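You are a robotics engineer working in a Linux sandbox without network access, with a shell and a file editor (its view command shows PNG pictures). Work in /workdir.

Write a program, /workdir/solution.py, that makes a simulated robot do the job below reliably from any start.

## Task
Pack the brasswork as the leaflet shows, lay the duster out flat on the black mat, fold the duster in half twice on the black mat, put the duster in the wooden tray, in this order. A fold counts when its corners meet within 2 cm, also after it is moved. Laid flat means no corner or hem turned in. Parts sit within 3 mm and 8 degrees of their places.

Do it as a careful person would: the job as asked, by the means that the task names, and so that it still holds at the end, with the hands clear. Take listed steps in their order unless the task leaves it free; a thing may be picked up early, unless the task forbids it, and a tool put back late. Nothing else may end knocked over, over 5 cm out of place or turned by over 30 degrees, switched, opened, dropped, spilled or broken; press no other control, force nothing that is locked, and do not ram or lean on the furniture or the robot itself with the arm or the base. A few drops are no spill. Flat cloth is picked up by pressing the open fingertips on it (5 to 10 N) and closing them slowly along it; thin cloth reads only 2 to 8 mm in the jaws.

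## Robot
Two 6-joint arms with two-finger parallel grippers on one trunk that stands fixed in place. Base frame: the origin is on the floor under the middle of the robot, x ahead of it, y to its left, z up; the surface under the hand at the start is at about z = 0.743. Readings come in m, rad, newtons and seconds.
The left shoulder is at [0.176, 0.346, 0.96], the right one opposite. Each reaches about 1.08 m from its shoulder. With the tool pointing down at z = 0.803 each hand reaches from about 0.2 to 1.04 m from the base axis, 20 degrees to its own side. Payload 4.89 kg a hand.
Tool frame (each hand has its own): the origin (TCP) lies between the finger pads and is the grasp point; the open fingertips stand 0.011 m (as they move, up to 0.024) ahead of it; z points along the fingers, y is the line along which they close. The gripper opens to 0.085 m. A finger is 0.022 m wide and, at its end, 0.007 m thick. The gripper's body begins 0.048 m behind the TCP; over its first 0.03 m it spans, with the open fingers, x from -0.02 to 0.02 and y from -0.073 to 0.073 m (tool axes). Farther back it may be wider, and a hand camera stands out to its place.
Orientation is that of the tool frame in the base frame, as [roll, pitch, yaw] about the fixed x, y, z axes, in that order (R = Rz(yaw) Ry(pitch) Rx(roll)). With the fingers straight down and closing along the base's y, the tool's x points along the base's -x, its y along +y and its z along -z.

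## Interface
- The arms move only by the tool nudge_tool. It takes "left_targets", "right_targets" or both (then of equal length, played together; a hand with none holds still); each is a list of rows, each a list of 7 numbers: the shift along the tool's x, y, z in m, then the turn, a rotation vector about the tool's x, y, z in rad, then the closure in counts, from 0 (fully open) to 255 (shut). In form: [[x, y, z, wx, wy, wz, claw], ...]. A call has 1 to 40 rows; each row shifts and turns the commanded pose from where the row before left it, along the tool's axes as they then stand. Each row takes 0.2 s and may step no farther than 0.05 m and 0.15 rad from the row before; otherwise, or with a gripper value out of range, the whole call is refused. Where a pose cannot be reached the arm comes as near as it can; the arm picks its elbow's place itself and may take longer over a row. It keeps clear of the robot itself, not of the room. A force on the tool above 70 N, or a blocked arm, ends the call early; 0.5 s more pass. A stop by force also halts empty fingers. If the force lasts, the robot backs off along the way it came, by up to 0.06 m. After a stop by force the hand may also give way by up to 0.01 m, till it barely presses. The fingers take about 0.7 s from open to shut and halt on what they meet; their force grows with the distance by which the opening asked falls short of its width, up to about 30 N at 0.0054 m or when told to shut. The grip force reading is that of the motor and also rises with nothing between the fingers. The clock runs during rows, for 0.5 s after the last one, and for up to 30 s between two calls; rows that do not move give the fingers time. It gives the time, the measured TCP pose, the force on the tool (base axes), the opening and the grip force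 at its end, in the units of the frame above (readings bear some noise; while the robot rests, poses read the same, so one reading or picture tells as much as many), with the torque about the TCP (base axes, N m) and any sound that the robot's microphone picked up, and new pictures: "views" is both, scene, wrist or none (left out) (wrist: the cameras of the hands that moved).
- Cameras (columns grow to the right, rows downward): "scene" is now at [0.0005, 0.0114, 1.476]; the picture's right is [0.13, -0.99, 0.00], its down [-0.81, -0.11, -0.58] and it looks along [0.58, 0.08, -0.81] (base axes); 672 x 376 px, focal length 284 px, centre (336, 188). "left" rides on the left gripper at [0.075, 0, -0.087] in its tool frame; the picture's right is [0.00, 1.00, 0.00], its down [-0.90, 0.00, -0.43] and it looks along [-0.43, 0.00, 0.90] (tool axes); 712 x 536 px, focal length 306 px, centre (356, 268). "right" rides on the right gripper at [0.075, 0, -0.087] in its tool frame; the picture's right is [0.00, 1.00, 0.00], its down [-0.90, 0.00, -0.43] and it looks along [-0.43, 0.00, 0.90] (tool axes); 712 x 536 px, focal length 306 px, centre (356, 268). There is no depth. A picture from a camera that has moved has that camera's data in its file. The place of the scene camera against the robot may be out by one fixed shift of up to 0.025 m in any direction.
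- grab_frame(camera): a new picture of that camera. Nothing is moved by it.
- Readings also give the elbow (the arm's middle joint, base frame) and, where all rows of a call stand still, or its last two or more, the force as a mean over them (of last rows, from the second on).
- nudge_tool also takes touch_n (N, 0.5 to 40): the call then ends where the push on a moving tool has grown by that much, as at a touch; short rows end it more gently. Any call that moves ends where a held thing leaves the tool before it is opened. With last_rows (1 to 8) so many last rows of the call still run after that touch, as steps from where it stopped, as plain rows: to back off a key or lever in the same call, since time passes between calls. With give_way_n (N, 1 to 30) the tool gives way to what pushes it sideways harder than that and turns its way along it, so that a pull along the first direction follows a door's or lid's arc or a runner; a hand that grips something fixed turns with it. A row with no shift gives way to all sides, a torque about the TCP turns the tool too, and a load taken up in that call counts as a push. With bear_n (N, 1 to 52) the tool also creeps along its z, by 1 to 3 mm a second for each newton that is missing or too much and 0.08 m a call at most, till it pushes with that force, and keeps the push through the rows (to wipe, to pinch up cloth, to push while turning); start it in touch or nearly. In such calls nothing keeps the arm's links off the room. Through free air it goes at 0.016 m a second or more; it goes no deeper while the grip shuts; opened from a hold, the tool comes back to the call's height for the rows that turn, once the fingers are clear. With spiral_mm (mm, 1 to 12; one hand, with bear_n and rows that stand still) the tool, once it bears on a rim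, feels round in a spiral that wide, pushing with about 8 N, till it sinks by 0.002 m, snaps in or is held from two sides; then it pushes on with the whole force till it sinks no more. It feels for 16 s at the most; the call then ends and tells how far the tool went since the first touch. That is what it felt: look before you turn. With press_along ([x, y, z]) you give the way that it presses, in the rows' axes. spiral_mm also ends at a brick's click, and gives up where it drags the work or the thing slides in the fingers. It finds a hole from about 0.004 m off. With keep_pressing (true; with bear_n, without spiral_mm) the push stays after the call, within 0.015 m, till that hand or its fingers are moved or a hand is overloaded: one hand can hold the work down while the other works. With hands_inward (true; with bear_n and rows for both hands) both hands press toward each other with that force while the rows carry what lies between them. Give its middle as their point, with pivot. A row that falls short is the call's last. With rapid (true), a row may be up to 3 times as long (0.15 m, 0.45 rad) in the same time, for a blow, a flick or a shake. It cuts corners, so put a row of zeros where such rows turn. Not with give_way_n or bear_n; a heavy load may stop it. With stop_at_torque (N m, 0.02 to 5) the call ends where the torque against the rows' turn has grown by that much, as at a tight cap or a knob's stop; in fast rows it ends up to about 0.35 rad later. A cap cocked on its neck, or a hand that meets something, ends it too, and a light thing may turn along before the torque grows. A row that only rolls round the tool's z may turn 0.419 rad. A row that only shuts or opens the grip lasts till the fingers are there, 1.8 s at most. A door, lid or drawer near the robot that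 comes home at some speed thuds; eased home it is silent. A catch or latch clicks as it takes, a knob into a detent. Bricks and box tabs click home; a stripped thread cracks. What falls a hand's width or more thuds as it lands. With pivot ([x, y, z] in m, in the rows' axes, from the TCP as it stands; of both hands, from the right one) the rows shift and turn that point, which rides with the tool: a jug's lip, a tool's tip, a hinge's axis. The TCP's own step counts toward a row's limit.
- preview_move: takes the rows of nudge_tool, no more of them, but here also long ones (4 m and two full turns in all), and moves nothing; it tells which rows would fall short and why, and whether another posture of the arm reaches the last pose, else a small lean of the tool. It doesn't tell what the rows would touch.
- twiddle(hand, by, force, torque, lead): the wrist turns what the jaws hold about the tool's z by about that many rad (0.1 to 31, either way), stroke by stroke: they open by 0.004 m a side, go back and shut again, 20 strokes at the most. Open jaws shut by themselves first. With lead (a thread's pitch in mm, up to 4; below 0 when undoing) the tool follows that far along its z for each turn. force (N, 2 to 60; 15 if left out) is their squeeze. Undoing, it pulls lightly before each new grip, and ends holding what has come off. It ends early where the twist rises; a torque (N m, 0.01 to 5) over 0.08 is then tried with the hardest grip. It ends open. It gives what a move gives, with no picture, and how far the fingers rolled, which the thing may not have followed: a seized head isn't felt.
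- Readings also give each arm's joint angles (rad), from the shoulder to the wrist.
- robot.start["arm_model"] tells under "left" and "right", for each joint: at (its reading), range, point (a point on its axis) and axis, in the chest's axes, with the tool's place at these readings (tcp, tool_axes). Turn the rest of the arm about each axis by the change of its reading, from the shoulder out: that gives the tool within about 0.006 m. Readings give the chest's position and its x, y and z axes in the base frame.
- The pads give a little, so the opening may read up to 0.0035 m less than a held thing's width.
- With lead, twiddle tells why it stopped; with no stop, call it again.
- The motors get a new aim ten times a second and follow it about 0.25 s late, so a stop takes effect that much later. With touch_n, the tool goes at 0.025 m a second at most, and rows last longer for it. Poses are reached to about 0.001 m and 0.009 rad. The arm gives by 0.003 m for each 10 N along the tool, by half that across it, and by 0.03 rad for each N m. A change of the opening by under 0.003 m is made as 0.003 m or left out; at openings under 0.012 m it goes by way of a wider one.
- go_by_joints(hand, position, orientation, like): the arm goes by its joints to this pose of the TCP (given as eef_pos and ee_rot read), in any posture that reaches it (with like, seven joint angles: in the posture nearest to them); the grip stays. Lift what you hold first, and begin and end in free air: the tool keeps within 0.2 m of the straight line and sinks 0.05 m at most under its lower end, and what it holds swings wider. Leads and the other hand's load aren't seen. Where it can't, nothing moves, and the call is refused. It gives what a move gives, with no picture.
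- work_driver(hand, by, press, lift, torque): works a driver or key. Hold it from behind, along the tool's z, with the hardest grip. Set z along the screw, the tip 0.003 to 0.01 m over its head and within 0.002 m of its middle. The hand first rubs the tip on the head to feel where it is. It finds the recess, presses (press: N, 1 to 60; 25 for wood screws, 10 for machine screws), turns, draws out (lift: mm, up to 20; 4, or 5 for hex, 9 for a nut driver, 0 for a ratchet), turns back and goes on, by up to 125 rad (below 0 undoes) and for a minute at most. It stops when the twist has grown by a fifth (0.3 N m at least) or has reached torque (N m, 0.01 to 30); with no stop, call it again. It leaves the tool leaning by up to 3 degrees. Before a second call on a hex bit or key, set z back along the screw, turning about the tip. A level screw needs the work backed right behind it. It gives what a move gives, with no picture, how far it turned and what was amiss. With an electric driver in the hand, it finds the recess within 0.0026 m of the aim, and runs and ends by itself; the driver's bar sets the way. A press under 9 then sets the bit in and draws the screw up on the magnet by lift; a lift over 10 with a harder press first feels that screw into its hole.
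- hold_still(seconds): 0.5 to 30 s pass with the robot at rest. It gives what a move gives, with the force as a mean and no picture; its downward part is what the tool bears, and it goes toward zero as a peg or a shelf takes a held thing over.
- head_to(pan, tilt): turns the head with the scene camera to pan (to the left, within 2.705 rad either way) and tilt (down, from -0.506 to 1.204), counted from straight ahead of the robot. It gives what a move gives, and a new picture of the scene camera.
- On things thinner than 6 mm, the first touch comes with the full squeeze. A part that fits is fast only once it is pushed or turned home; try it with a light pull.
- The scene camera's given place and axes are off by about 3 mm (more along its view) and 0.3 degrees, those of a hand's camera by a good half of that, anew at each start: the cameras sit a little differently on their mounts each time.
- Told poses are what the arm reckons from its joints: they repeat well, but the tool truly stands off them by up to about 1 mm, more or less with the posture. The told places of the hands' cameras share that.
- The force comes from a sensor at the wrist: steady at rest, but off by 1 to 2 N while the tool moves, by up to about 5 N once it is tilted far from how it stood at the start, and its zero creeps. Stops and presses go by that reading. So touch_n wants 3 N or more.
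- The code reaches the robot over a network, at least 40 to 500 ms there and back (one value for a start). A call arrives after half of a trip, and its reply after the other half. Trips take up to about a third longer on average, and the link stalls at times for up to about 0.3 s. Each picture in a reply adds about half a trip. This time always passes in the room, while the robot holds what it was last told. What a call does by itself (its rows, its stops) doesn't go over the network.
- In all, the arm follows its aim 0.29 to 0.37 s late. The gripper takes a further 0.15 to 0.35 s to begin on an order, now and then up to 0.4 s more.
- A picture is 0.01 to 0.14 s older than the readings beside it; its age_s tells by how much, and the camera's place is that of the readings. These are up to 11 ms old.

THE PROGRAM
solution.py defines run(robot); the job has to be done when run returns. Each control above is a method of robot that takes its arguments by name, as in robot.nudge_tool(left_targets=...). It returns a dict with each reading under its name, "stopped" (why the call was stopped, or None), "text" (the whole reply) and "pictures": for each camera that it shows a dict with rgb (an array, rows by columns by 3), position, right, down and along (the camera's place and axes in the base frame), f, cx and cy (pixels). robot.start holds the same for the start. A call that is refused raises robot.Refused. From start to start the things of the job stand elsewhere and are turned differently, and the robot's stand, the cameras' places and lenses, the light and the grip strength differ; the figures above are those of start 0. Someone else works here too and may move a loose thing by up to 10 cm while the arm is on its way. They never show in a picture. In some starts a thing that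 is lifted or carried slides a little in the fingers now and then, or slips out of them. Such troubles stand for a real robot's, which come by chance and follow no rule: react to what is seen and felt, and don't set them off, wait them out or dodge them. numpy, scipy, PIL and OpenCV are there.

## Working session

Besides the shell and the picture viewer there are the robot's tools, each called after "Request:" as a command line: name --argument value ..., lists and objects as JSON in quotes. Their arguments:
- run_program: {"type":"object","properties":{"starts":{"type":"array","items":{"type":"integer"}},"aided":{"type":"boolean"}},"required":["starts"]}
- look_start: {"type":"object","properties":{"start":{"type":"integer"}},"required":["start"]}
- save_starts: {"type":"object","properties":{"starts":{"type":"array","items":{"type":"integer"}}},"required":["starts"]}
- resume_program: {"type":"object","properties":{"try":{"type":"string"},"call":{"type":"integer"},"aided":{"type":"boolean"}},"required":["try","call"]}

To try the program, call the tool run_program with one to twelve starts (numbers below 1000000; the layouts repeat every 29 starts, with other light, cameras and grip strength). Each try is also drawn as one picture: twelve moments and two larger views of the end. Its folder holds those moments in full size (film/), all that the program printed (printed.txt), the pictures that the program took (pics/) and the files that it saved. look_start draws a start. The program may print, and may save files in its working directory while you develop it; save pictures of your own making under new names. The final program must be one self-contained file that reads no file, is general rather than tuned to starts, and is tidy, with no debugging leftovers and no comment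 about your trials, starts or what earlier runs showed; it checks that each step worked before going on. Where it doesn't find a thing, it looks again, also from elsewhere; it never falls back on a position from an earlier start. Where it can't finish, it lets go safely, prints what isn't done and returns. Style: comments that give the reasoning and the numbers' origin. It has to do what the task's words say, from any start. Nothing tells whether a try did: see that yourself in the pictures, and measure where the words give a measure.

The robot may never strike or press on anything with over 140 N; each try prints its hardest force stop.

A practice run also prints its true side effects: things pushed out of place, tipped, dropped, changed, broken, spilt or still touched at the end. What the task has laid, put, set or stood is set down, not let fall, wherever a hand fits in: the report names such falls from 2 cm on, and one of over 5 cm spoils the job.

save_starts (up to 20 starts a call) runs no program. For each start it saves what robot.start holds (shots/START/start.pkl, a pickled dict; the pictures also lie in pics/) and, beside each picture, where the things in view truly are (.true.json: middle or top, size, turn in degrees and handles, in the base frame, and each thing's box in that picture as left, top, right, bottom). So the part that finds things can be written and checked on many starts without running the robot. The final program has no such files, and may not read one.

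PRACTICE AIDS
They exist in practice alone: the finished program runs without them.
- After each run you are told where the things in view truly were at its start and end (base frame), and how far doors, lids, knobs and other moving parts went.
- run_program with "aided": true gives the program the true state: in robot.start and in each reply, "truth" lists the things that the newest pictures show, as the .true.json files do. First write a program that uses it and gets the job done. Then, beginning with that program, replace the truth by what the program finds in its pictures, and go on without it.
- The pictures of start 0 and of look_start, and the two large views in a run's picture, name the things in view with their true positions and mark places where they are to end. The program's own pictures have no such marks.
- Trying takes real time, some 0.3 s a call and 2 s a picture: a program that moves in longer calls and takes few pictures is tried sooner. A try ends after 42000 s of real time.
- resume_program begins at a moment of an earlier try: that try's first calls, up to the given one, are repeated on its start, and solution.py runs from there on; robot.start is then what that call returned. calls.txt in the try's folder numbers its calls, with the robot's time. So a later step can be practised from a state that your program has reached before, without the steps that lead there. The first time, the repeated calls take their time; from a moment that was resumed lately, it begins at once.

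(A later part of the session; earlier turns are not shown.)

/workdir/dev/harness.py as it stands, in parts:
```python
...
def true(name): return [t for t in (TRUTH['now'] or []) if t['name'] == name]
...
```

```bash
cd /workdir; cat src/d_brass.py src/e_outline.py
```

```text
# ----------------------------------------------------------------------- packing the brasswork

CLEAR_Z = 0.865  # with the TCP this high the fingertips pass over every part, loose or packed
SURVEY_Z = 1.09  # from here one picture takes in the block and the parts, and the hand clears the leaflet
LOOKOUTS = [(0.55, 0.50), (0.68, 0.45), (0.45, 0.55), (0.60, 0.25), (0.60, 0.70), (0.60, 0.05)]


def finger_room(part, yaw, others):
    """The least distance from the open fingers, round this part, to the other parts."""
    half = part.kind.width / 2 + 0.007
    # (half width, from, to along the closing line, height over the tips): the pads, then the knuckles.
    boxes = [(0.011, half, half + 0.013, 0.0), (0.020, 0.0, half + 0.035, 0.032)]
    room = 0.02
    for other in others:
        x, y, _ = np.abs(spin(-yaw).apply(other.foot - part.foot))
        for width, near, far, over in boxes:
            if other.foot[2] + other.kind.height > part.foot[2] + part.kind.tips + over - 0.003:
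                distance = np.hypot(max(x - width, 0), max(near - y, y - far, 0))
                room = min(room, distance - other.kind.radius)
    return room


class Packer:
    """The left hand puts the six parts into the block, in the leaflet's order."""

    def __init__(self, arms):
        self.arms = arms
        self.block = None
        self.loose = []
        self.filled = set()
        self.surveys = 0

    def packed(self, block=None):
        return [seat(block or self.block, index) for index in sorted(self.filled)]

    def pack(self):
        self.locate_block()
        self.calibrate()
        for _ in range(4 * len(PACKING)):
            todo = [index for index in range(len(PACKING)) if index not in self.filled]
            if not todo:
                self.inspect()
                if len(self.filled) == len(PACKING):
                    return
                continue
            held = self.pick(PACKING[todo[0]][0])
            if held is not None and self.insert(held, todo[0]):
                self.filled.add(todo[0])
        raise Trouble("the parts would not all go into the block")

    # Looking

    def look_from(self, xy, yaw=0.0):
        self.arms.claw[LEFT] = 0
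        self.arms.travel(LEFT, at(xy, SURVEY_Z), down(yaw, -0.25), CLEAR_Z, rest=1)
        return self.arms.look(LEFT)

    def locate_block(self):
        for xy in LOOKOUTS:
            self.block = find_block(self.look_from(xy))
            if self.block is not None:
                return
        raise Trouble("the carrying block is not to be seen")

    def refit_block(self, view, hidden=(), depth=False):
        """The block near its known place in this picture; with depth, also along the line of sight."""
        layers = evidence(view)
        layers[:, silhouette(view, hidden, 3)] = 0
        steps = np.vstack([LEVEL, unit(self.block.middle - view.eye)]) if depth else LEVEL
        return Matcher(view, layers, self.block, 0.012, 2).fit(self.block, 0.002 * steps, [0.01 * UP], carried=self.packed)[1]

    def calibrate(self):
        """Finds how the camera is off on its mount. The sockets leave a millimetre of play, the camera
        may be out by two; but its error turns with the wrist, and the block stays where it is."""
        for _ in range(3):
            sums, seen, blocks = [], [], []
            self.arms.camera_error[LEFT] = np.zeros(3)
            for yaw in (-1.5, 0.0, 1.5):
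                # With the TCP 45 mm past the block's middle, no finger hides a socket.
                self.arms.travel(LEFT, at(self.block.foot[:2] + 0.045 * toward(yaw), 0.875), down(yaw), CLEAR_Z, rest=2)
                blocks.append(self.refit_block(self.arms.look(LEFT), depth=True))
                sums.append(np.c_[np.eye(3)[:, :2], -self.arms.rotation(LEFT).as_matrix()])
                seen.append(blocks[-1].foot - BENCH_Z * UP)
            answer = np.linalg.lstsq(np.vstack(sums), np.hstack(seen), rcond=None)[0]
            misfit = np.abs(np.vstack(sums) @ answer - np.hstack(seen)).max()
            if misfit < 0.0015 and min(block.match for block in blocks) > 0.7:
                self.arms.camera_error[LEFT] = answer[2:]
                self.block = Thing(BLOCK, at(answer, BENCH_Z), Rotation.concatenate([b.rotation for b in blocks]).mean())
                return
            self.locate_block()
        raise Trouble("the carrying block could not be measured")

    def survey(self):
        """Looks for the loose parts, from another side each time: glare and hidden places change with it."""
        offsets = [(0.0, 0.06), (-0.06, 0.0), (0.07, 0.12), (0.0, -0.15), (-0.05, 0.18), (0.12, -0.05)]
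        view = self.look_from(self.block.foot[:2] + offsets[self.surveys % len(offsets)])
        self.surveys += 1
        if self.refit_block(view).match < 0.5:
            self.block = find_block(view) or self.block
        self.loose = find_parts(view, self.block, self.packed())

    def inspect(self):
        """Strikes from the list of filled sockets each one whose part isn't seen sitting in it."""
        doubted = set(self.filled)
        for side in (0.0, 0.5, -0.5):
            yaw = self.block.yaw + side
            self.arms.claw[LEFT] = 0
            self.arms.travel(LEFT, at(self.block.foot[:2] + 0.03 * toward(yaw), 0.93), down(yaw), CLEAR_Z, rest=2)
            view = self.arms.look(LEFT)
            self.block = self.refit_block(view)
            layers = evidence(view, self.block)
            for index in sorted(doubted):
                wanted = seat(self.block, index)
                _, part = fit_part(view, layers, wanted, 0.002, 2)
                turned = part.kind is LAMP and abs(wrap(part.yaw - wanted.yaw)) > np.radians(8)
                if part.match > 0.3 and np.linalg.norm(part.foot - wanted.foot) < 0.003 and not turned:
                    doubted.discard(index)
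            if not doubted:
                break
        self.filled -= doubted

    # Picking

    def grasp_yaw(self, part):
        if part.kind is LAMP:  # by its plain sides, the lens toward the camera
            return reachable_yaw(LEFT, part.foot, part.yaw + np.pi)
        others = [other for other in self.loose if other is not part] + self.packed()
        return max(self.block.yaw + np.linspace(-np.pi / 2, np.pi / 2, 25),
                   key=lambda yaw: finger_room(part, yaw, others) - 0.003 * abs(yaw - self.block.yaw))

    def close_look(self, part):
        """Stands the hand over the part, ready to grasp, and measures the part from there; or None."""
        self.arms.claw[LEFT] = closure(part.kind.width + 0.014)
        for _ in range(4):
            yaw = self.grasp_yaw(part)
            self.arms.travel(LEFT, at(part.foot, 0.85), down(yaw), CLEAR_Z, rest=2)
            view = self.arms.look(LEFT)
            layers = evidence(view, self.block)
            _, seen = max((fit_part(view, layers, Thing(kind, part.foot, part.rotation), 0.003, 3)
                           for kind in (LAMP, VALVE, CUP, WHISTLE)), key=lambda fit: fit[0])
            if seen.kind is not part.kind or seen.match < 0.55:
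                return None
            moved = np.linalg.norm(seen.foot - part.foot)
            part.foot, part.rotation = seen.foot, seen.rotation
            if moved < 0.008 and abs(wrap(self.grasp_yaw(part) - yaw)) < 0.3:
                return part
        return None

    def pick(self, kind):
        """Takes a part of this kind; returns it in the tool's frame, or None if that failed."""
        arms = self.arms
        for _ in range(7):
            choice = [part for part in self.loose if part.kind is kind]
            if choice:
                break
            self.survey()
        else:
            raise Trouble(f"no loose {kind.name} is to be seen")
        part = max(choice, key=lambda p: finger_room(p, self.grasp_yaw(p), [o for o in self.loose if o is not p]))
        if self.close_look(part) is None:
            self.loose = []
            return None
        rotation = down(self.grasp_yaw(part))
        grasp = part.foot + (kind.tips + tip_length(kind.width)) * UP
        arms.go(LEFT, grasp + (kind.height - kind.tips + 0.008) * UP, rotation)
        if arms.go(LEFT, grasp, rotation, step=0.01, rest=1, touch_n=8) is None:
            arms.grip([LEFT], kind.width - 0.003, rows=3)
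            arms.grip([LEFT], 0.0)
            if abs(arms.gap(LEFT) - kind.width + 0.001) < 0.004:
                self.loose.remove(part)
                return self.in_tool(self.centred(part))
        self.let_go(kind)
        self.loose = []
        return None

    def centred(self, part):
        """The part as the closing jaws have left it: midway between them, a lamp square to them."""
        rotation = self.arms.rotation(LEFT)
        across = rotation.apply([0, 1, 0])
        pads = part.foot + (part.kind.tips + 0.012) * UP
        foot = part.foot - across * ((pads - self.arms.position(LEFT)) @ across)
        return Thing(part.kind, foot, spin(bearing(rotation.apply([1, 0, 0]))))

    def in_tool(self, part):
        back = self.arms.rotation(LEFT).inv()
        return Thing(part.kind, back.apply(part.foot - self.arms.position(LEFT)), back * part.rotation)

    def in_room(self, held):
        rotation = self.arms.rotation(LEFT)
        return Thing(held.kind, self.arms.position(LEFT) + rotation.apply(held.foot), rotation * held.rotation)

    def let_go(self, kind):
        self.arms.grip([LEFT], kind.width + 0.010, rows=2)
        self.arms.go(LEFT, at(self.arms.position(LEFT), CLEAR_Z), step=0.03)

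    # Inserting

    def pose_for(self, held, foot, rotation):
        """The tool's pose that gives the held part this one."""
        tool = rotation * held.rotation.inv()
        return foot - tool.apply(held.foot), tool

    def carry_height(self, start, end):
        """The lowest level for the foot that clears the block and every part near the straight way."""
        height = BLOCK_TOP + 0.022  # from here the camera still sees the socket under the part
        way = (end - start.foot)[:2]
        for other in self.loose + self.packed():
            offset = (other.foot - start.foot)[:2]
            nearest = np.clip(offset @ way / max(way @ way, 1e-9), 0, 1) * way
            passing = np.linalg.norm(offset - nearest) - other.kind.radius
            top = other.foot[2] + other.kind.height + 0.008
            if passing < start.kind.radius + 0.008:
                height = max(height, top)
            elif passing < start.kind.width / 2 + 0.040:  # only the fingers sweep so far
                height = max(height, top - start.kind.tips)
        return height

    def held_look(self, view, held):
        """The held part as the picture shows it; it may have slid or swung between the pads."""
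        part = self.in_room(held)
        x, y, z = self.arms.rotation(LEFT).as_matrix().T
        matcher = Matcher(view, evidence(view, self.block), part, 0.02, 2)
        return matcher.fit(part, [0.002 * x, 0.003 * unit(part.middle - view.eye)], [0.04 * y])[1]

    def insert(self, held, index):
        arms = self.arms
        target = seat(self.block, index)
        part = self.in_room(held)
        height = self.carry_height(part, target.foot)
        hover = self.pose_for(held, at(target.foot, BLOCK_TOP + 0.022), target.rotation)
        arms.go(LEFT, arms.position(LEFT) + (height - part.foot[2]) * UP, step=0.025)
        arms.travel(LEFT, *hover, hover[0][2] + height - BLOCK_TOP - 0.022, step=0.035, rest=2)
        view = arms.look(LEFT)
        seen = self.held_look(view, held)
        block = self.refit_block(view, [seen])
        rim = at(target.foot, BLOCK_TOP + 0.003)
        arms.go(LEFT, *self.pose_for(held, rim, target.rotation), step=0.01, rest=2)
        for _ in range(3):
            miss = (rim - self.in_room(held).foot) * [1, 1, 0]
            if np.linalg.norm(miss) < 0.0003:
                break
            arms.shift({LEFT: miss}, rest=1)
        arms.shift({LEFT: -(SOCKET_DEPTH + 0.012) * UP}, step=0.004, touch_n=5)
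        if self.in_room(held).foot[2] > BLOCK_TOP - 0.006:
            arms.grip([LEFT], 0.0, rows=3, bear_n=8, spiral_mm=4)
        seated = self.in_room(held).foot[2] < BLOCK_TOP - 0.006
        self.let_go(held.kind)
        return seated



# ------------------------------------------------------------------------- seeing the duster

SIDE = 0.38          # of the open duster
CLOTH_Z = MAT_Z + 0.002
NEAR_LEFT, NEAR_RIGHT, FAR_RIGHT, FAR_LEFT = range(4)
DIAGONALS = np.array([[-1, 1], [-1, -1], [1, -1], [1, 1]])


def turned(xy, angle):
    return np.asarray(xy) @ spin(angle).as_matrix()[:2, :2].T


def beyond(thing, half, xy):
    """How far points lie outside a rectangular thing, seen from above; negative inside it."""
    return (np.abs(turned(xy - thing.foot[:2], -thing.yaw)) - half).max(-1)


class Outline:
    """The largest patch of yellow in a picture, as it lies on the bench."""

    def __init__(self, view):
        self.view = view
        self.chart = Chart(view.point([view.centre[0], FINGER_ROW / 2], CLOTH_Z), 0.6, 0.0015)
        red, green, blue = np.moveaxis(view.rgb.astype(np.float32), -1, 0)
        yellow = (np.minimum(red, green) - blue) * (cv2.dilate(view.yellow, np.ones((3, 3))) > 0.5)
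        plan = view.sample(cv2.GaussianBlur(yellow, (0, 0), 0.7), self.chart.points(CLOTH_Z))
        # A blurred edge lies where the colour is half as strong as within.
        level = 0.5 * np.median(plan[plan > 40]) if (plan > 40).any() else np.inf
        mask = cv2.morphologyEx((plan > level).astype(np.uint8), cv2.MORPH_OPEN, np.ones((3, 3)))
        contours, _ = cv2.findContours(mask, cv2.RETR_EXTERNAL, cv2.CHAIN_APPROX_NONE)
        contour = max(contours, key=cv2.contourArea, default=np.zeros((1, 1, 2), np.int32))
        self.mask = cv2.drawContours(np.zeros_like(mask), [contour], -1, 1, -1)
        self.area = self.mask.sum() * self.chart.cell ** 2
        self.points = self.chart.place(contour[:, 0, ::-1])
        self.whole = view.shows(np.c_[self.points, np.full(len(self.points), CLOTH_Z)])
        rough = wrap(np.radians(cv2.minAreaRect(self.points.astype(np.float32))[2]), np.pi / 2)
        self.corners = np.array([self.corner(unit(way)) for way in turned(DIAGONALS, rough)])
        self.centre = self.corners.mean(0)
        near_left, near_right, far_right, far_left = self.corners
        across = near_left + far_left - near_right - far_right
        self.yaw = bearing(far_left + far_right - near_left - near_right + [across[1], -across[0]])

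    def corner(self, way):
        """The outline's tip in this direction; blur has rounded about 2 mm off it."""
        reach = self.points @ way
        tip = self.points[reach > reach.max() - 0.002].mean(0)
        return tip + way * (reach.max() + 0.002 - tip @ way)

    def edge(self, through, way):
        """Where the line through this point, going this way, last leaves the duster."""
        offset = self.points - through
        aside = np.abs(offset @ [-way[1], way[0]])
        return through + way * (offset @ way)[aside <= max(aside.min(), 0.004)].max()
```

```bash
cd /workdir; for f in dev/build.sh dev/harness.py dev/cl.py dev/e5.py dev/e2.py dev/mock.py dev/folds.sh dev/tows.sh dev/pk.py dev/pk2.py; do echo "#### $f"; cat $f; done
```

```text
#### dev/build.sh
#!/bin/bash
# build.sh [experiment file]
cd /workdir
if [ -z "$1" ]; then cat src/*.py > solution.py; else cat src/*.py dev/harness.py "$@" > solution.py; fi
python -c "import ast;ast.parse(open('solution.py').read())" && python -c "import solution" && date
#### dev/harness.py

# ---- development harness (not part of the final program)
import sys, traceback, pickle, functools
np.set_printoptions(suppress=True, precision=4, linewidth=220)
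TRUTH = {'now': None}
class Spy:
    def __init__(s, robot):
        s._r = robot; s.start = robot.start; s.Refused = robot.Refused; s.n = 0; TRUTH['now'] = robot.start.get('truth')
    def __getattr__(s, name):
        f = getattr(s._r, name)
        def call(**kw):
            r = f(**kw); s.n += 1
            if r.get('truth') is not None: TRUTH['now'] = r['truth']
            o = {k: v for k, v in kw.items() if not k.endswith('_targets')}
            line = '  #%d %s %s' % (s.n, name, o or '')
            for h in ('left', 'right'):
                if h + '_targets' in kw and h + '_eef_pos' in r:
                    line += ' %s[%d] %s F%s gap %.4f' % (h[0].upper(), len(kw[h + '_targets']), np.array(r[h + '_eef_pos']), r[h + '_contact_force'], r[h + '_finger_gap'])
            if 'time' in r: line += ' t=%.1f' % r['time']
            if r.get('stopped'): line += ' STOP: ' + r['stopped'][:110]
            tx = r.get('text', '')
            if name == 'preview_move': line += ' PREVIEW ' + repr({k: v for k, v in r.items() if k not in ('truth',)})[:0] + r['text'][:150]; tx = ''
            for key in ('short', 'sound', 'heard', 'spiral', 'felt', 'thud'):
                for ln in tx.split('\n'):
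                    if key in ln and 'STOP' not in line: line += ' NOTE: ' + ln[:200]; break
            print(line)
            return r
        return call
def true(name): return [t for t in (TRUTH['now'] or []) if t['name'] == name]
def fmt(v):
    if isinstance(v, Thing):
        s = '%s %s yaw %.3f m %.2f' % (v.kind.name, v.foot, v.yaw, v.match)
        up = v.rotation.apply(UP)
        if abs(up[2]) < 0.9999: s += ' up %s' % up
        T = [dict(t, centre=t.get('centre', t.get('top'))) for t in true(v.kind.name)]
        if T and v.foot[2] > 0.5:
            t = min(T, key=lambda t: np.linalg.norm(np.array(t['centre']) - v.middle))
            s += ' (err mm %s tilt %s yaw %s)' % (np.round((v.middle + (v.rotation.apply([0.0015, 0, 0]) if v.kind is LAMP else 0) - t['centre']) * 1000, 1), t.get('tilt'), t.get('yaw'))
        return s
    if isinstance(v, (list, tuple)): return '[' + '; '.join(fmt(x) for x in v) + ']'
    if isinstance(v, np.ndarray) and v.size > 30: return '<%s>' % (v.shape,)
    if isinstance(v, float): return '%.4f' % v
    return repr(v)[:300] if not isinstance(v, np.ndarray) else str(v).replace('\n', '')
def watch(owner, *names, after=None):
    for name in names:
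        f = getattr(owner, name) if owner is not None else globals()[name]
        def wrapper(*a, _f=f, _n=name, **k):
            r = _f(*a, **k); print(_n.upper(), fmt(r), after(*a) if after else ''); return r
        if owner is None: globals()[name] = wrapper
        else: setattr(owner, name, wrapper)
def logged(main):
    def run(robot):
        old = sys.stdout; sys.stdout = open('log.txt', 'w', buffering=1)
        try: main(Spy(robot))
        except Exception: traceback.print_exc(file=sys.stdout); print('CRASH', sys.exc_info()[1], file=old)
        finally:
            if robot.start.get('truth') is not None: robot.head_to(pan=2.6, tilt=-0.4)  # shortens the report
            sys.stdout.close(); sys.stdout = old
    return run
watch(None, 'find_block', 'find_parts')
watch(Packer, 'refit_block', 'close_look', 'held_look', 'pick', 'carry_height')
watch(Packer, 'calibrate', after=lambda s: (s.arms.camera_error[LEFT], fmt(s.block)))
watch(Packer, 'inspect', after=lambda s: s.filled)
watch(Packer, 'insert', after=lambda s, h, i: [(t['centre'], t['yaw'], t['tilt']) for t in true(h.kind.name)])
#### dev/cl.py
LAYOUTS = np.array([[0.629, -0.112, 0.891, -0.583], [0.682, -0.125, 1.02, -0.545], [0.67, -0.223, 0.964, -0.677], [0.705, -0.227, 1.088, -0.612], [0.533, -0.141, 0.921, -0.507], [0.63, -0.171, 1.027, -0.516], [0.542, -0.159, 0.946, -0.509], [0.678, -0.157, 1.016, -0.578], [0.607, -0.258, 1.045, -0.565], [0.501, -0.133, 0.878, -0.511], [0.63, -0.224, 1.047, -0.571], [0.739, -0.169, 0.979, -0.643], [0.609, -0.121, 0.961, -0.526], [0.689, -0.176, 1.036, -0.591], [0.556, -0.121, 0.971, -0.464], [0.579, -0.204, 1.041, -0.461], [0.702, -0.192, 0.934, -0.681], [0.598, -0.153, 1.027, -0.467], [0.634, -0.157, 0.967, -0.575], [0.676, -0.209, 1.114, -0.53], [0.643, -0.254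, 1.057, -0.587], [0.565, -0.169, 0.906, -0.585], [0.652, -0.131, 1.044, -0.505], [0.718, -0.172, 1.054, -0.584], [0.725, -0.16, 1.064, -0.581], [0.596, -0.236, 1.001, -0.585], [0.481, -0.262, 0.965, -0.47], [0.637, -0.159, 1.074, -0.469], [0.708, -0.167, 0.923, -0.641]])

def layout():
    C = np.array(true('duster')[0]['own_corners'])
    return int(np.linalg.norm(LAYOUTS - np.r_[C[0, :2], C[2, :2]], axis=1).argmin())
def corners(tag=''):
    d = true('duster')
    if d:
        C = np.array(d[0]['own_corners']); D = np.linalg.norm(C[:, None] - C[None], axis=2) * 1000
        s = ' '.join(str(np.round(c * 1000).astype(int).tolist()) for c in C) + ' top %s open %s' % (d[0]['top_z'], d[0]['lies_open'])
        if d[0]['lies_open'] < 0.7: s += ' MISS 03:%.0f 12:%.0f' % (D[0, 3], D[1, 2])
        if d[0]['lies_open'] < 0.4: s += ' 01:%.0f 23:%.0f max %.0f' % (D[0, 1], D[2, 3], D.max())
        print('DUSTER', tag, s.replace(', ', ',')); return C
SHOT = [0]
_look = Arms.look
def look(self, hand):
    v = _look(self, hand)
    if SHOT[0] >= 0 and getattr(self, 'save', False):
        SHOT[0] += 1; pickle.dump(dict(pic=dict(rgb=v.rgb, position=v.eye, right=v.axes[0], down=v.axes[1], along=v.axes[2], f=v.focal, cx=v.centre[0], cy=v.centre[1]), truth=TRUTH['now']), open('v%02d.pkl' % SHOT[0], 'wb'))
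    return v
Arms.look = look
_see = Duster.see
def see(self, *a, **k):
    o = _see(self, *a, **k)
    print('SEE v%02d' % SHOT[0], ' '.join(str(np.round(c * 1000).astype(int).tolist()) for c in o.corners).replace(', ', ','), 'area %.3f yaw %.2f' % (o.area / SIDE ** 2, o.yaw)); corners(); return o
Duster.see = see
_slide = Duster.slide
def slide(self, tracks, *a, **k):
    print('SLIDE', {h[0]: (np.round(t[0], 3).tolist(), np.round(t[-1], 3).tolist()) for h, t in tracks.items()}, a, k)
    r = _slide(self, tracks, *a, **k); print('SLID', r, {h[0]: np.round(self.arms.rotation(h).apply([0, 0, -1]), 2).tolist() for h in tracks}); return r
Duster.slide = slide
_send = Arms.send
def send(self, rows, **o):
    r = _send(self, rows, **o)
    if 'bear_n' in o and 'press_along' not in o: print('    torque', {h[0]: self.state[h + '_wrist_torque'] for h in rows})
    return r
Arms.send = send
watch(Duster, 'locate', 'take', 'fold', 'stow')
def peek(self, holds, tag):
    for h in holds: self.arms.look(h.hand)
    corners(tag + ' v%02d' % SHOT[0])
Duster.peek = peek
#### dev/e5.py
@logged
def run(robot):
    n = layout()
    P.update({0: dict(lean=-0.5, high=0.008), 3: dict(lean=-0.5, high=0.018), 19: dict(lean=0, high=0.008), 22: dict(lean=0, high=0.018),
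              11: dict(lean=0.35, high=0.006, release=0.03), 9: dict(lean=-0.5, high=0.008, release=0.02), 5: dict(lean=-0.75, high=0.01, release=0.04),
              28: dict(lean=0, high=0.008, release=0.015), 20: dict(lean=0.35, high=0.035, release=0.06), 15: dict(lean=-0.3, high=0.003),
              23: dict(lean=0, high=0.008, tab=0.045, push=0.065), 26: dict(lean=-0.5, high=0.008, tab=0.045, push=0.065)}.get(n, {}))
    print('layout', n, P)
    arms = Arms(robot)
    arms.save = True
    d = Duster(arms)
    arms.go(RIGHT, [0.55, -0.35, 1.0], down())
    d.mat = d.locate(LEFT, MAT, MAT_HALF, [(0.6, 0.05)])
    d.tray = d.locate(RIGHT, TRAY, TRAY_HALF, [d.mat.foot[:2] + [-0.05, -0.42]])
    o = d.lay_flat(d.mat.foot[:2] + [0.22, -0.4])
    print('FLAT')
    o.corners = corners()[:, :2]
    d.fold(o, {LEFT: (FAR_LEFT, NEAR_LEFT), RIGHT: (FAR_RIGHT, NEAR_RIGHT)}, 1)
    o = d.see(o.centre - [0.095, 0], 0.15)
    print('FOLD1')
    d.fold(o, {LEFT: (FAR_RIGHT, FAR_LEFT), RIGHT: (NEAR_RIGHT, NEAR_LEFT)}, 2)
    o = d.see(o.centre + [0, 0.095], 0.14)
    print('FOLD2')
    print('DONE')
#### dev/e2.py
@logged
def run(robot):
    Packer(Arms(robot)).pack()
    print('DONE')
#### dev/mock.py
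"""Kinematic stand-in with flat-shaded pictures: catches plain errors before a real try."""
import sys,os,pickle,json,glob,numpy as np,cv2
sys.path.insert(0,'/workdir'); os.makedirs('/tmp/mock',exist_ok=True); os.chdir('/tmp/mock')
import solution as S
from scipy.spatial.transform import Rotation as R
n=int(sys.argv[1]); st=pickle.load(open(f'/workdir/shots/{n}/start.pkl','rb')); T={}
for f in sorted(glob.glob(f'/workdir/shots/{n}/pics/*.true.json')):
    d=json.load(open(f)); d=d if isinstance(d,list) else d.get('things',d)
    for t in d: T[t['name']]=t
m=np.array(T['black mat']['top']); tr=np.array((T.get('wooden tray') or {'centre':T['brass tray']['top']})['centre'])
class Robot:
    class Refused(Exception): pass
    def __init__(s):
        s.start=dict(st,truth=list(T.values())); s.s={k:v for k,v in s.start.items() if k!='pictures'}; s.cloth=np.array(T['duster']['own_corners'])[:,:2]; s.stage=0; s.s['text']=''
    def nudge_tool(s,**k):
        for h in('left','right'):
            rows=k.get(h+'_targets')
            if rows is None: continue
            assert 1<=len(rows)<=40
            p=np.array(s.s[h+'_eef_pos']); r=R.from_euler('xyz',s.s[h+'_ee_rot'])
            for w in rows:
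                assert np.linalg.norm(w[:3])<=0.05 and np.linalg.norm(w[3:6])<=0.15 and 0<=w[6]<=255,w
                p=p+r.apply(w[:3]); r=r*R.from_rotvec(w[3:6])
                if S.spare_reach(h,p,r)<0: print('REACH',h,p)
            s.s.update({h+'_eef_pos':p.tolist(),h+'_ee_rot':r.as_euler('xyz').tolist(),h+'_finger_gap':max(0.085*(1-w[6]/255),0.003),h+'_mean force':[0,0,0]})
        s.s['time']+=0.2*len(rows or k.get('left_targets'))+0.8; s.s['stopped']=None
        return dict(s.s,pictures={})
    def preview_move(s,**k): return dict(text='ok')
    def head_to(s,**k): return {}
    def grab_frame(s,camera):
        p=np.array(s.s[camera+'_eef_pos']); r=R.from_euler('xyz',s.s[camera+'_ee_rot'])
        pic=dict(position=p+r.apply([.075,0,-.087]),right=r.apply([0,1,0]),down=r.apply([-.903,0,-.43]),along=r.apply([-.43,0,.903]),f=306.,cx=356,cy=268,rgb=np.full((536,712,3),(82,115,92),np.uint8))
        v=S.View(pic); im=pic['rgb']
        def poly(xy,z,c): cv2.fillConvexPoly(im,np.round(v.project(np.c_[xy,np.full(len(xy),z)])*16-8).astype(np.int32),c,cv2.LINE_AA,4)
        poly(m[:2]+S.SQUARE*S.MAT_HALF,.743,(88,88,92)); poly(tr[:2]+S.SQUARE*.125,.755,(120,85,75))
        b=S.Thing(S.BLOCK,np.r_[m[:2]+[.035,.395],.74],S.spin(0)); l=S.paint(v,[b],np.zeros((536,712),np.uint8)); im[l==S.WOOD]=(130,95,85); im[l==S.HOLE]=(20,30,70)
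        poly(s.cloth,.745,(230,190,40)); return dict(pictures={camera:pic},truth=list(dict(T,duster=dict(T['duster'],own_corners=np.c_[s.cloth,np.full(4,.744)].tolist())).values()))
rb=Robot(); c=m[:2]+[0,-.045]
def after(name,f):
    g=getattr(S.Duster,name)
    def w(*a,**k): r=g(*a,**k); f(); return r
    setattr(S.Duster,name,w)
def setc(x): rb.cloth=x
def tow(self,o,g,_t=S.Duster.tow):
    r=_t(self,o,g); setc(r+S.DIAGONALS*.19); return r
S.Duster.tow=tow
def fo(): rb.stage+=1; setc(c+[-.095,0]+S.DIAGONALS*[.09,.19] if rb.stage==1 else c+[-.095,.095]+S.DIAGONALS*.09)
after('fold',fo); after('stow',lambda:setc(tr[:2]+S.DIAGONALS*.09))
S.run(rb); os.system("grep -E 'REACH|Error|Trouble|line|DONE' log.txt | tail -8 | cut -c1-200; grep -o 't=[0-9.]*' log.txt | tail -1")
#### dev/folds.sh
#!/bin/bash
# compact fold report
for D in "$@"; do echo "== $D $(grep ^layout $D/log.txt | sed "s/'//g; s/arc.*carry: [0-9.]*,//" | cut -c1-150)"; sed -n '/^FLAT/,$p' $D/log.txt | grep -E "^DUSTER|STOP|NOTE|TAKE F|FOLD F|Trouble|Error" | grep -vE "^DUSTER (carried|half)" | sed 's/DUSTER//; s/nudge_tool//; s/ top [0-9.]*//; s/ open [0-9.]*//; s/L\[.*STOP: stopped in/STOP/; s/; the comm.*//; s/ [LR]\[.*NOTE//' | cut -c1-150; done
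#### dev/tows.sh
#!/bin/bash
N=$1; shift
for D in "$@"; do echo "== $D"; sed -n '1,/^FLAT/p' $D/log.txt | grep -E "^DUSTER|STOP|NOTE|^SLID|Trouble|Error" | sed "s/DUSTER *//; s/nudge_tool//; s/ top [0-9.]*//; s/L\[.*STOP: stopped in/STOP/; s/; the comm.*//; s/ [LR]\[.*NOTE//; s/() {.*//; s/'//g; s/, /,/g; s/0\././g" | awk '/^SLIDE/{printf "%s",substr($0,6);next}/^SLID /{print substr($0,5);next}{print}' | cut -c1-150 | head -$N; done
#### dev/pk.py
import sys,pickle,numpy as np
from PIL import Image, ImageDraw
out=sys.argv[1]; cols=int(sys.argv[2]); sc=float(sys.argv[3]); crop=eval(sys.argv[4]); fs=sys.argv[5:]
ims=[]
for f in fs:
    d=pickle.load(open(f,'rb')); i=Image.fromarray(d['pic']['rgb']).rotate(180)
    if crop: i=i.crop(crop)
    i=i.resize((int(i.size[0]*sc),int(i.size[1]*sc)),Image.LANCZOS); ImageDraw.Draw(i).text((3,3),f[9:],fill=(255,0,255)); ims.append(i)
w,h=ims[0].size
M=Image.new('RGB',(w*cols,h*((len(ims)+cols-1)//cols)))
for k,i in enumerate(ims): M.paste(i,(w*(k%cols),h*(k//cols)))
M.save(out)
#### dev/pk2.py
import sys,pickle,numpy as np
from PIL import Image, ImageDraw
out=sys.argv[1]; cols=int(sys.argv[2]); fs=sys.argv[3:]; W,H=212,170
ims=[]
for f in fs:
    d=pickle.load(open(f,'rb')); i=Image.fromarray(d['pic']['rgb']).rotate(180)
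    i=i.crop((196,100,516,357)) if d['pic']['position'][2]<0.93 else i.crop((140,200,560,536))
    i=i.resize((W,H),Image.LANCZOS); ImageDraw.Draw(i).text((3,3),f[9:],fill=(255,0,255)); ims.append(i)
M=Image.new('RGB',(W*cols,H*((len(ims)+cols-1)//cols)))
for k,i in enumerate(ims): M.paste(i,(W*(k%cols),H*(k//cols)))
M.save(out)
```

```bash
cd /workdir; dev/tows.sh 14 runs/017_start5 runs/017_start20 runs/017_start23 runs/017_start26 runs/017_start15; ls runs/017_start5; python dev/pk.py dev/m.png 4 0.45 None runs/017_start5/v0[3-6].pkl runs/017_start20/v0[3-6].pkl runs/017_start23/v0[3-6].pkl
```

```text
== runs/017_start5
[630,-171,744] [649,-521,741] [1027,-516,741] [1006,-137,741] open 1.0
 {l: ([.73,-.166],[.744,.031]),r: ([.966,-.167],[.98,.02])}  True {l: [-.31,.47,.83],r: [-.48,-.3,.82]}
[687,-31,751] [667,-334,749] [1028,-335,741] [1018,46,741] open .96
 {l: ([.68,-.019],[.7,.099]),r: ([.908,.009],[.929,.115])}  True {l: [-.37,.42,.83],r: [-.41,-.38,.83]}
[682,64,744] [673,-213,779] [1039,-235,741] [1036,148,741] open .94
 {r: ([.87,.098],[.886,.149])}  True {r: [-.29,-.33,.9]}
[710,78,745] [680,-181,744] [1053,-191,741] [1054,191,741] open .93
 {l: ([.723,.114],[.492,.132]),r: ([.708,-.148],[.471,-.129])}  True {l: [-.29,.07,.96],r: [-.29,-.06,.96]}
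[530,107,744] [444,-160,744] [821,-186,744] [838,195,744] open .98
 {l: ([.491,.123],[.472,.203])}  True {l: [-.22,.21,.95]}
[500,166,744] [401,-79,740] [764,-163,744] [831,198,744] open .92
 {l: ([.48,.198],[.478,.272])}  True {l: [-.24,.17,.96]}
[465,198,744] [382,-5,712] [709,-136,745] [821,217,744] open .87
 {l: ([.472,.252],[.489,.334])}  True {l: [-.18,.24,.95]}
== runs/017_start20
[643,-254,762] [680,-621,740] [1057,-587,741] [1010,-208,741] open 1.0
 {r: ([.861,-.257],[.875,-.149])}  True {r: [-.21,.21,.96]}
[659,-180,744] [711,-525,741] [1082,-472,741] [1016,-95,741] open .97
 {l: ([.689,-.192],[.737,.035]),r: ([.915,-.15],[.967,.039])}  True {l: [-.29,.48,.83],r: [-.31,-.47,.83]}
[710,52,744] [704,-305,741] [1083,-310,741] [1075,73,741] open .99
 {r: ([.895,.025],[.905,.094])}  True {r: [-.41,-.15,.9]}
[726,49,744] [731,-251,741] [1078,-254,741] [1088,129,741] open .93
 {r: ([.901,.084],[.921,.11])}  True {r: [-.38,-.42,.82]}
[748,67,744] [736,-219,744] [1073,-240,741] [1108,141,741] open .91
 {l: ([.767,.091],[.486,.093]),r: ([.761,-.199],[.487,-.197])}  True {l: [-.29,.08,.95],r: [-.29,-.03,.96]}
[514,85,744] [465,-218,744] [844,-221,744] [838,161,744] open .99
 {l: ([.489,.091],[.469,.147])}  True {l: [-.27,.12,.95]}
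[496,131,744] [431,-166,744] [804,-206,744] [828,168,744] open .97
 {l: ([.475,.144],[.465,.194])}  True {l: [-.22,.2,.95]}
== runs/017_start23
[718,-172,766] [679,-540,741] [1054,-584,727] [1087,-208,741] open 1.0
 {r: ([.924,-.228],[.925,-.115])}  True {r: [-.21,.21,.96]}
[719,-148,744] [742,-464,769] [1098,-459,741] [1077,-77,741] open .93
 {l: ([.74,-.145],[.76,-.011]),r: ([.966,-.121],[.987,.002])}  True {l: [-.32,.46,.83],r: [-.47,-.32,.83]}
[735,-32,745] [746,-333,768] [1104,-345,741] [1095,38,741] open .93
 {r: ([.914,-.022],[.93,.093])}  True {r: [-.54,-.16,.83]}
[780,2,744] [765,-240,741] [1137,-223,741] [1106,157,741] open .94
 {r: ([.874,.072],[.902,.139])}  True {r: [-.56,.01,.83]}
[777,87,744] [758,-163,744] [1126,-189,741] [1103,188,741] open .86
 {l: ([.808,.126],[.554,.133]),r: ([.784,-.144],[.525,-.136])}  True {l: [-.29,.06,.96],r: [-.29,-.06,.95]}
[579,99,744] [502,-154,744] [880,-187,744] [897,194,744] open .94
 {l: ([.556,.13],[.53,.208])}  True {l: [-.28,.09,.96]}
[544,169,744] [460,-75,743] [819,-157,744] [883,212,744] open .9
 {l: ([.534,.207],[.526,.277])}  True {l: [-.25,.16,.95]}
== runs/017_start26
[481,-262,746] [615,-583,703] [965,-470,741] [818,-118,741] open 1.0
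 {r: ([.728,-.195],[.771,-.102])}  True {r: [-.13,.26,.96]}
[510,-161,744] [622,-505,743] [981,-399,741] [867,-35,741] open 1.0
 {l: ([.538,-.16],[.649,.171]),r: ([.783,-.1],[.901,.155])}  True {l: [-.25,.51,.82],r: [-.26,-.5,.83]}
[623,181,744] [641,-196,744] [994,-187,706] [990,193,724] open .95
 {l: ([.656,.154],[.344,.163]),r: ([.667,-.158],[.348,-.148])}  True {l: [-.29,.07,.95],r: [-.29,-.06,.95]}
[315,191,744] [324,-185,746] [701,-187,744] [692,195,744] open 1.0
 {l: ([.342,.16],[.323,.213]),r: ([.669,.16],[.65,.21])}  True {l: [.02,.29,.96],r: [-.24,.18,.95]}
[302,243,744] [305,-135,746] [683,-141,744] [674,241,744] open 1.0
 {l: ([.657,.218],[.674,.227])}  True {l: [-.06,.29,.96]}
[302,243,744] [305,-135,746] [683,-141,744] [678,241,744] open 1.0
== runs/017_start15
[579,-204,748] [675,-554,741] [1041,-461,741] [940,-93,741] open 1.0
 {r: ([.763,-.162],[.804,-.054])}  True {r: [-.14,.26,.96]}
[616,-51,744] [650,-428,741] [1022,-402,741] [988,-20,741] open 1.0
 {l: ([.643,-.078],[.679,.146]),r: ([.877,-.069],[.912,.136])}  True {l: [-.33,.46,.83],r: [-.44,-.35,.83]}
[654,171,746] [659,-211,741] [1036,-209,741] [1028,174,741] open 1.0
 {l: ([.68,.147],[.423,.157]),r: ([.684,-.17],[.425,-.16])}  True {l: [-.29,.06,.96],r: [-.29,-.05,.96]}
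[399,181,744] [400,-200,741] [778,-207,741] [777,176,744] open 1.0
 {l: ([.424,.153],[.418,.218]),r: ([.754,.147],[.749,.216])}  True {l: [-.22,.2,.96],r: [-.28,.09,.95]}
[396,240,744] [405,-142,744] [783,-140,744] [773,243,744] open 1.0
calls.txt
film
film.png
log.txt
pics
printed.txt
solution.py
v01.pkl
v02.pkl
v03.pkl
v04.pkl
v05.pkl
v06.pkl
v07.pkl
v08.pkl
v09.pkl
v10.pkl
v11.pkl
v12.pkl
v13.pkl
v14.pkl
```

View /workdir/dev/m.png

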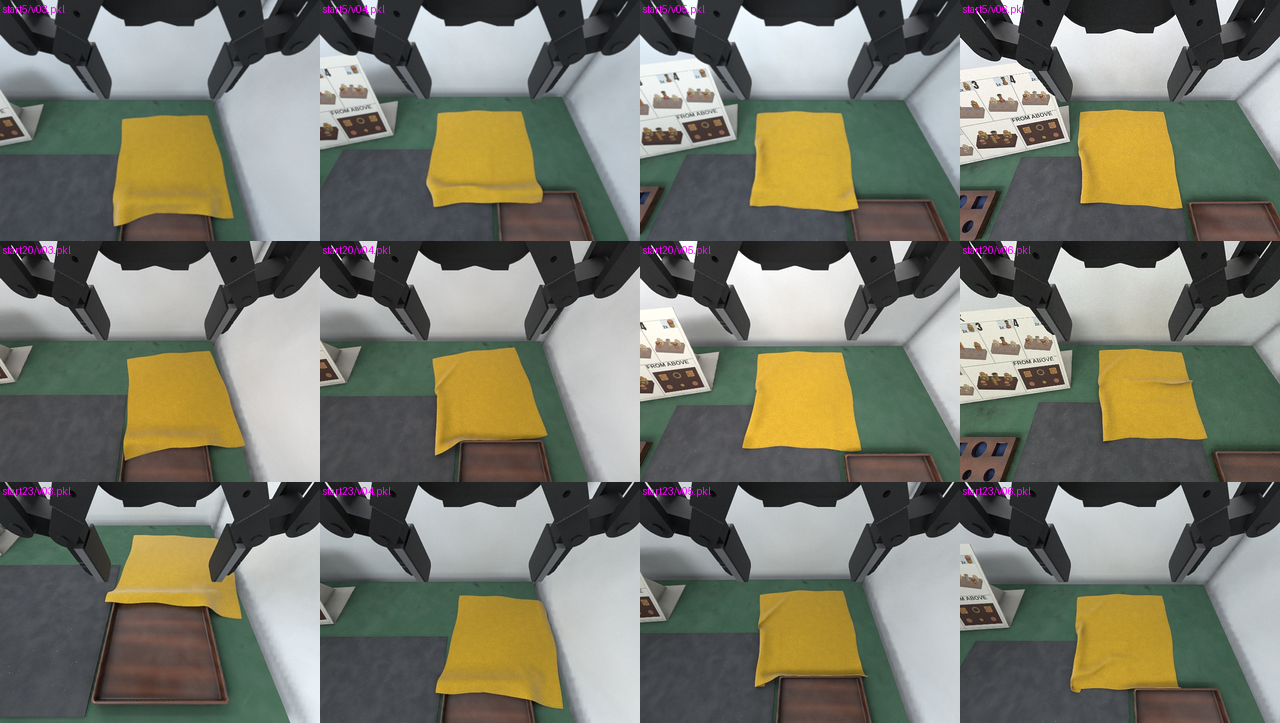

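```bash
cd /workdir; cat > dev/lay.py <<'E'
import json,glob,numpy as np
for n in range(29):
    T={}
    for f in sorted(glob.glob(f'/workdir/shots/{n}/pics/*.true.json')):
        d=json.load(open(f)); d=d if isinstance(d,list) else d.get('things',d)
        for t in d: T[t['name']]=t
    m=np.array(T['black mat']['top']); t=T.get('wooden tray') or T['brass tray']; tr=np.array(t.get('centre',t.get('top')))
    C=np.array(T['duster']['own_corners'])
    r=lambda v:str(np.round(np.array(v)*1000).astype(int).tolist()).replace(' ','')
    print(n,'m',r(m[:2]),'tray',r(tr[:2]-m[:2]),t.get('yaw'),'NL',r(C[0]-[m[0],m[1],.74]),'NR',r(C[1]-[m[0],m[1],.74]),'FR',r(C[2]-[m[0],m[1],.74]),'FL',r(C[3]-[m[0],m[1],.74]),'NL-traycorner',r(C[0,:2]-tr[:2]-.125))
E
python dev/lay.py
```

```text
0 m [535,100] tray [-79,-432] -86.0 NL [94,-212,4] NR [2,-566,15] FR [356,-683,-3] FL [457,-316,1] NL-traycorner [48,95]
1 m [635,100] tray [-65,-439] -90.0 NL [47,-225,5] NR [18,-586,6] FR [385,-645,1] FL [424,-265,1] NL-traycorner [-13,89]
2 m [585,0] tray [-67,-453] -87.0 NL [85,-223,4] NR [18,-588,22] FR [379,-677,0] FL [455,-303,1] NL-traycorner [27,105]
3 m [635,0] tray [-76,-461] -85.0 NL [70,-227,4] NR [74,-610,1] FR [453,-612,1] FL [449,-230,1] NL-traycorner [21,109]
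4 m [535,100] tray [-65,-420] -90.0 NL [-2,-241,4] NR [9,-598,1] FR [386,-607,1] FL [376,-225,1] NL-traycorner [-62,54]
5 m [635,100] tray [-65,-420] -90.0 NL [-5,-271,4] NR [14,-621,1] FR [392,-616,1] FL [371,-237,1] NL-traycorner [-65,24]
6 m [535,100] tray [-62,-467] -91.0 NL [7,-259,4] NR [37,-618,11] FR [411,-609,1] FL [380,-228,1] NL-traycorner [-56,83]
7 m [635,50] tray [-73,-452] -94.0 NL [43,-207,4] NR [14,-581,29] FR [381,-628,1] FL [420,-248,1] NL-traycorner [-9,120]
8 m [585,0] tray [-78,-431] -92.0 NL [22,-258,12] NR [88,-625,1] FR [460,-565,1] FL [393,-189,1] NL-traycorner [-25,48]
9 m [485,100] tray [-65,-420] -90.0 NL [16,-233,4] NR [17,-589,1] FR [393,-611,1] FL [394,-228,1] NL-traycorner [-44,62]
10 m [585,0] tray [-75,-448] -84.0 NL [45,-224,4] NR [85,-604,1] FR [462,-571,1] FL [422,-191,1] NL-traycorner [-5,99]
11 m [635,50] tray [-75,-438] -91.0 NL [104,-219,4] NR [-3,-575,27] FR [344,-693,-24] FL [462,-340,1] NL-traycorner [54,94]
12 m [585,100] tray [-76,-437] -92.0 NL [24,-221,4] NR [5,-586,17] FR [376,-626,1] FL [402,-245,1] NL-traycorner [-25,91]
13 m [635,50] tray [-77,-450] -94.0 NL [54,-226,4] NR [36,-605,21] FR [401,-641,1] FL [430,-260,1] NL-traycorner [6,99]
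14 m [535,100] tray [-79,-425] -89.0 NL [21,-221,5] NR [59,-594,1] FR [436,-564,1] FL [397,-184,1] NL-traycorner [-25,79]
15 m [585,100] tray [-77,-443] -93.0 NL [-6,-304,8] NR [90,-654,1] FR [456,-561,1] FL [355,-193,1] NL-traycorner [-54,14]
16 m [585,0] tray [-65,-420] -90.0 NL [117,-192,4] NR [5,-546,30] FR [349,-681,-1] FL [473,-320,1] NL-traycorner [57,103]
17 m [585,100] tray [-77,-437] -86.0 NL [13,-253,4] NR [68,-615,1] FR [442,-567,1] FL [387,-189,1] NL-traycorner [-35,59]
18 m [585,100] tray [-65,-420] -90.0 NL [49,-257,19] NR [9,-623,1] FR [382,-675,-3] FL [419,-296,1] NL-traycorner [-11,38]
19 m [635,50] tray [-75,-466] -93.0 NL [41,-259,4] NR [105,-636,1] FR [479,-580,1] FL [415,-203,1] NL-traycorner [-9,82]
20 m [635,50] tray [-65,-420] -90.0 NL [8,-304,22] NR [45,-671,0] FR [422,-637,1] FL [375,-258,1] NL-traycorner [-52,-9]
21 m [535,50] tray [-69,-442] -89.0 NL [30,-219,4] NR [0,-585,25] FR [371,-635,1] FL [407,-256,1] NL-traycorner [-26,98]
22 m [585,100] tray [-77,-450] -88.0 NL [67,-231,4] NR [81,-613,1] FR [459,-605,1] FL [446,-223,1] NL-traycorner [19,94]
23 m [685,100] tray [-65,-420] -90.0 NL [33,-272,26] NR [-6,-640,1] FR [369,-684,-13] FL [402,-308,1] NL-traycorner [-27,23]
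24 m [685,50] tray [-77,-448] -86.0 NL [40,-210,4] NR [13,-581,27] FR [379,-631,1] FL [416,-251,1] NL-traycorner [-8,113]
25 m [585,0] tray [-74,-436] -93.0 NL [11,-236,4] NR [40,-604,7] FR [416,-585,1] FL [386,-205,1] NL-traycorner [-40,75]
26 m [485,100] tray [-65,-420] -90.0 NL [-4,-362,6] NR [130,-683,-37] FR [480,-570,1] FL [333,-218,1] NL-traycorner [-64,-67]
27 m [635,100] tray [-84,-454] -89.0 NL [2,-259,5] NR [65,-624,1] FR [439,-569,1] FL [375,-193,1] NL-traycorner [-39,70]
28 m [585,50] tray [-66,-437] -92.0 NL [123,-217,4] NR [-2,-566,29] FR [338,-691,-38] FL [474,-357,1] NL-traycorner [64,95]
```

```bash
cd /workdir; for D in runs/017_start*; do echo $D $(grep -B3 "^FLAT" $D/log.txt | grep -E "^SEE|^DUSTER" | cut -c1-110); done; sed -n '/^FLAT/,/^FOLD1/p' runs/017_start3/log.txt | cut -c1-210
```

```text
runs/017_start0 SEE v13 [342,226] [354,-153] [727,-150] [717,227] area 0.976 yaw 0.02 DUSTER [343,226,744] [357,-155,744] [731,-152,744] [719,227,744] top 0.751 open 1.0
runs/017_start11 SEE v07 [449,184] [458,-195] [836,-192] [823,188] area 0.982 yaw 0.02 DUSTER [449,186,744] [456,-195,744] [834,-193,747] [825,189,744] top 0.747 open 1.0
runs/017_start15 SEE v07 [396,240] [404,-143] [783,-141] [775,242] area 1.003 yaw 0.01 DUSTER [396,240,744] [405,-142,744] [783,-140,744] [773,243,744] top 0.745 open 1.0
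runs/017_start19 SEE v07 [448,184] [456,-197] [836,-198] [824,186] area 0.994 yaw 0.01 DUSTER [446,189,744] [455,-192,744] [833,-192,744] [822,191,744] top 0.747 open 1.0
runs/017_start20
runs/017_start22
runs/017_start23
runs/017_start26 SEE v09 [304,239] [307,-138] [681,-144] [678,236] area 0.978 yaw -0.00 DUSTER [302,243,744] [305,-135,746] [683,-141,744] [678,241,744] top 0.747 open 1.0
runs/017_start28 SEE v07 [396,191] [403,-192] [784,-189] [773,193] area 0.994 yaw 0.02 DUSTER [397,190,744] [404,-192,744] [783,-190,745] [773,193,744] top 0.746 open 1.0
runs/017_start3 SEE v06 [445,136] [455,-249] [836,-242] [821,141] area 0.998 yaw 0.02 DUSTER [448,137,744] [456,-246,744] [835,-240,744] [821,142,744] top 0.747 open 1.0
runs/017_start5
runs/017_start9 SEE v07 [298,239] [304,-140] [678,-141] [671,238] area 0.976 yaw 0.01 DUSTER [298,239,744] [307,-142,744] [685,-140,744] [673,242,744] top 0.747 open 1.0
FLAT
DUSTER  [448,137,744] [456,-246,744] [835,-240,744] [821,142,744] top 0.747 open 1.0
  #38 nudge_tool  L[16] [0.7988 0.1142 0.761 ] F[0.2, -0.5, 0.6] gap 0.0773 R[16] [ 0.8078 -0.2116  0.7604] F[0.0, -0.3, 0.5] gap 0.0768 t=64.6
  #39 nudge_tool {'bear_n': 7} L[8] [0.7994 0.1144 0.7573] F[-0.4, 0.6, 6.0] gap 0.0784 R[8] [ 0.8078 -0.2117  0.7564] F[-0.8, 0.0, 6.9] gap 0.0780 t=67.0
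    torque {'l': [-0.02, 0.31, -0.01], 'r': [-0.05, 0.24, 0.0]}
  #40 nudge_tool {'bear_n': 7} L[6] [0.7876 0.1136 0.7644] F[1.1, 0.2, 11.7] gap 0.0508 R[6] [ 0.8072 -0.212   0.7588] F[36.9, 5.3, 0.0] gap 0.0731 t=68.9
    torque {'l': [0.07, 0.16, 0.01], 'r': [-0.09, 0.67, 0.02]}
  #41 nudge_tool {'bear_n': 7} L[6] [0.7807 0.113  0.7675] F[0.1, -0.2, 0.6] gap 0.0324 R[6] [ 0.7994 -0.2121  0.7563] F[-0.1, 0.1, 1.1] gap 0.0833 t=70.2 STOP: stopped in row 4 (right hand): the force on the t
    torque {'l': [-0.01, 0.04, 0.01], 'r': [0.01, -0.04, -0.02]}
  #42 nudge_tool {'bear_n': 7} L[6] [0.7649 0.1137 0.7677] F[-3.4, -1.7, 7.1] gap 0.0032 R[6] [ 0.7783 -0.2122  0.768 ] F[-1.9, 0.3, 3.4] gap 0.0023 t=72.1 STOP: stopped in row 6 (right hand): the held thing le
    torque {'l': [0.07, 0.17, 0.01], 'r': [-0.05, 0.02, -0.01]}
  #43 nudge_tool  L[2] [0.765  0.1137 0.768 ] F[-1.5, -0.4, 2.2] gap 0.0023 R[2] [ 0.7788 -0.2124  0.7681] F[0.6, 0.3, 1.3] gap 0.0023 t=75.1
TAKE True 
  #44 preview_move  PREVIEW every row is in reach
  #45 nudge_tool  L[21] [0.5224 0.1083 0.7861] F[-0.9, -0.5, 1.0] gap 0.0023 R[21] [ 0.5316 -0.2152  0.7839] F[-0.7, 0.8, 0.7] gap 0.0023 t=80.2
  #46 grab_frame {'camera': 'left'}
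  #47 grab_frame {'camera': 'right'}
DUSTER carried v08 [448,136,744] [459,-247,744] [528,-240,760] [511,123,766] top 0.793 open 0.5 MISS 03:68 12:71
  #48 nudge_tool  L[7] [0.4992 0.1081 0.7965] F[-0.7, -0.4, 0.6] gap 0.0499 R[7] [ 0.509  -0.2149  0.7966] F[-0.8, 1.0, 0.1] gap 0.0497 t=82.6
  #49 grab_frame {'camera': 'left'}
  #50 grab_frame {'camera': 'right'}
DUSTER open v10 [448,136,744] [459,-247,744] [518,-247,750] [516,129,749] top 0.762 open 0.5 MISS 03:69 12:59
  #51 nudge_tool  L[5] [0.4575 0.1073 0.7958] F[-0.7, -0.5, 0.3] gap 0.0499 R[5] [ 0.467  -0.2155  0.7965] F[-0.3, 0.8, 0.4] gap 0.0497 t=84.7
  #52 grab_frame {'camera': 'left'}
  #53 grab_frame {'camera': 'right'}
DUSTER half v12 [448,136,744] [459,-247,744] [518,-247,750] [516,129,749] top 0.762 open 0.5 MISS 03:69 12:59
  #54 nudge_tool  L[5] [0.415  0.107  0.7957] F[-0.9, -0.6, 0.5] gap 0.0499 R[5] [ 0.4243 -0.216   0.7965] F[-0.6, 1.3, 0.1] gap 0.0497 t=86.7
  #55 nudge_tool  L[3] [0.4145 0.1067 0.8563] F[-0.8, -0.5, 0.7] gap 0.0504 R[3] [ 0.4241 -0.2153  0.857 ] F[-0.9, 1.4, 0.4] gap 0.0497 t=88.0
FOLD True 
  #56 preview_move  PREVIEW every row is in reach
  #57 nudge_tool  L[19] [ 0.5137 -0.0539  0.9697] F[0.8, 0.5, -0.5] gap 0.0851 R[19] [ 0.5836 -0.4433  0.9994] F[-0.7, 0.3, -0.6] gap 0.0497 t=93.2
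  #58 grab_frame {'camera': 'left'}
SEE v13 [446,136] [457,-250] [656,-262] [630,133] area 0.501 yaw 0.02
DUSTER  [448,136,744] [459,-247,744] [518,-247,750] [516,129,749] top 0.762 open 0.5 MISS 03:69 12:59
FOLD1
```

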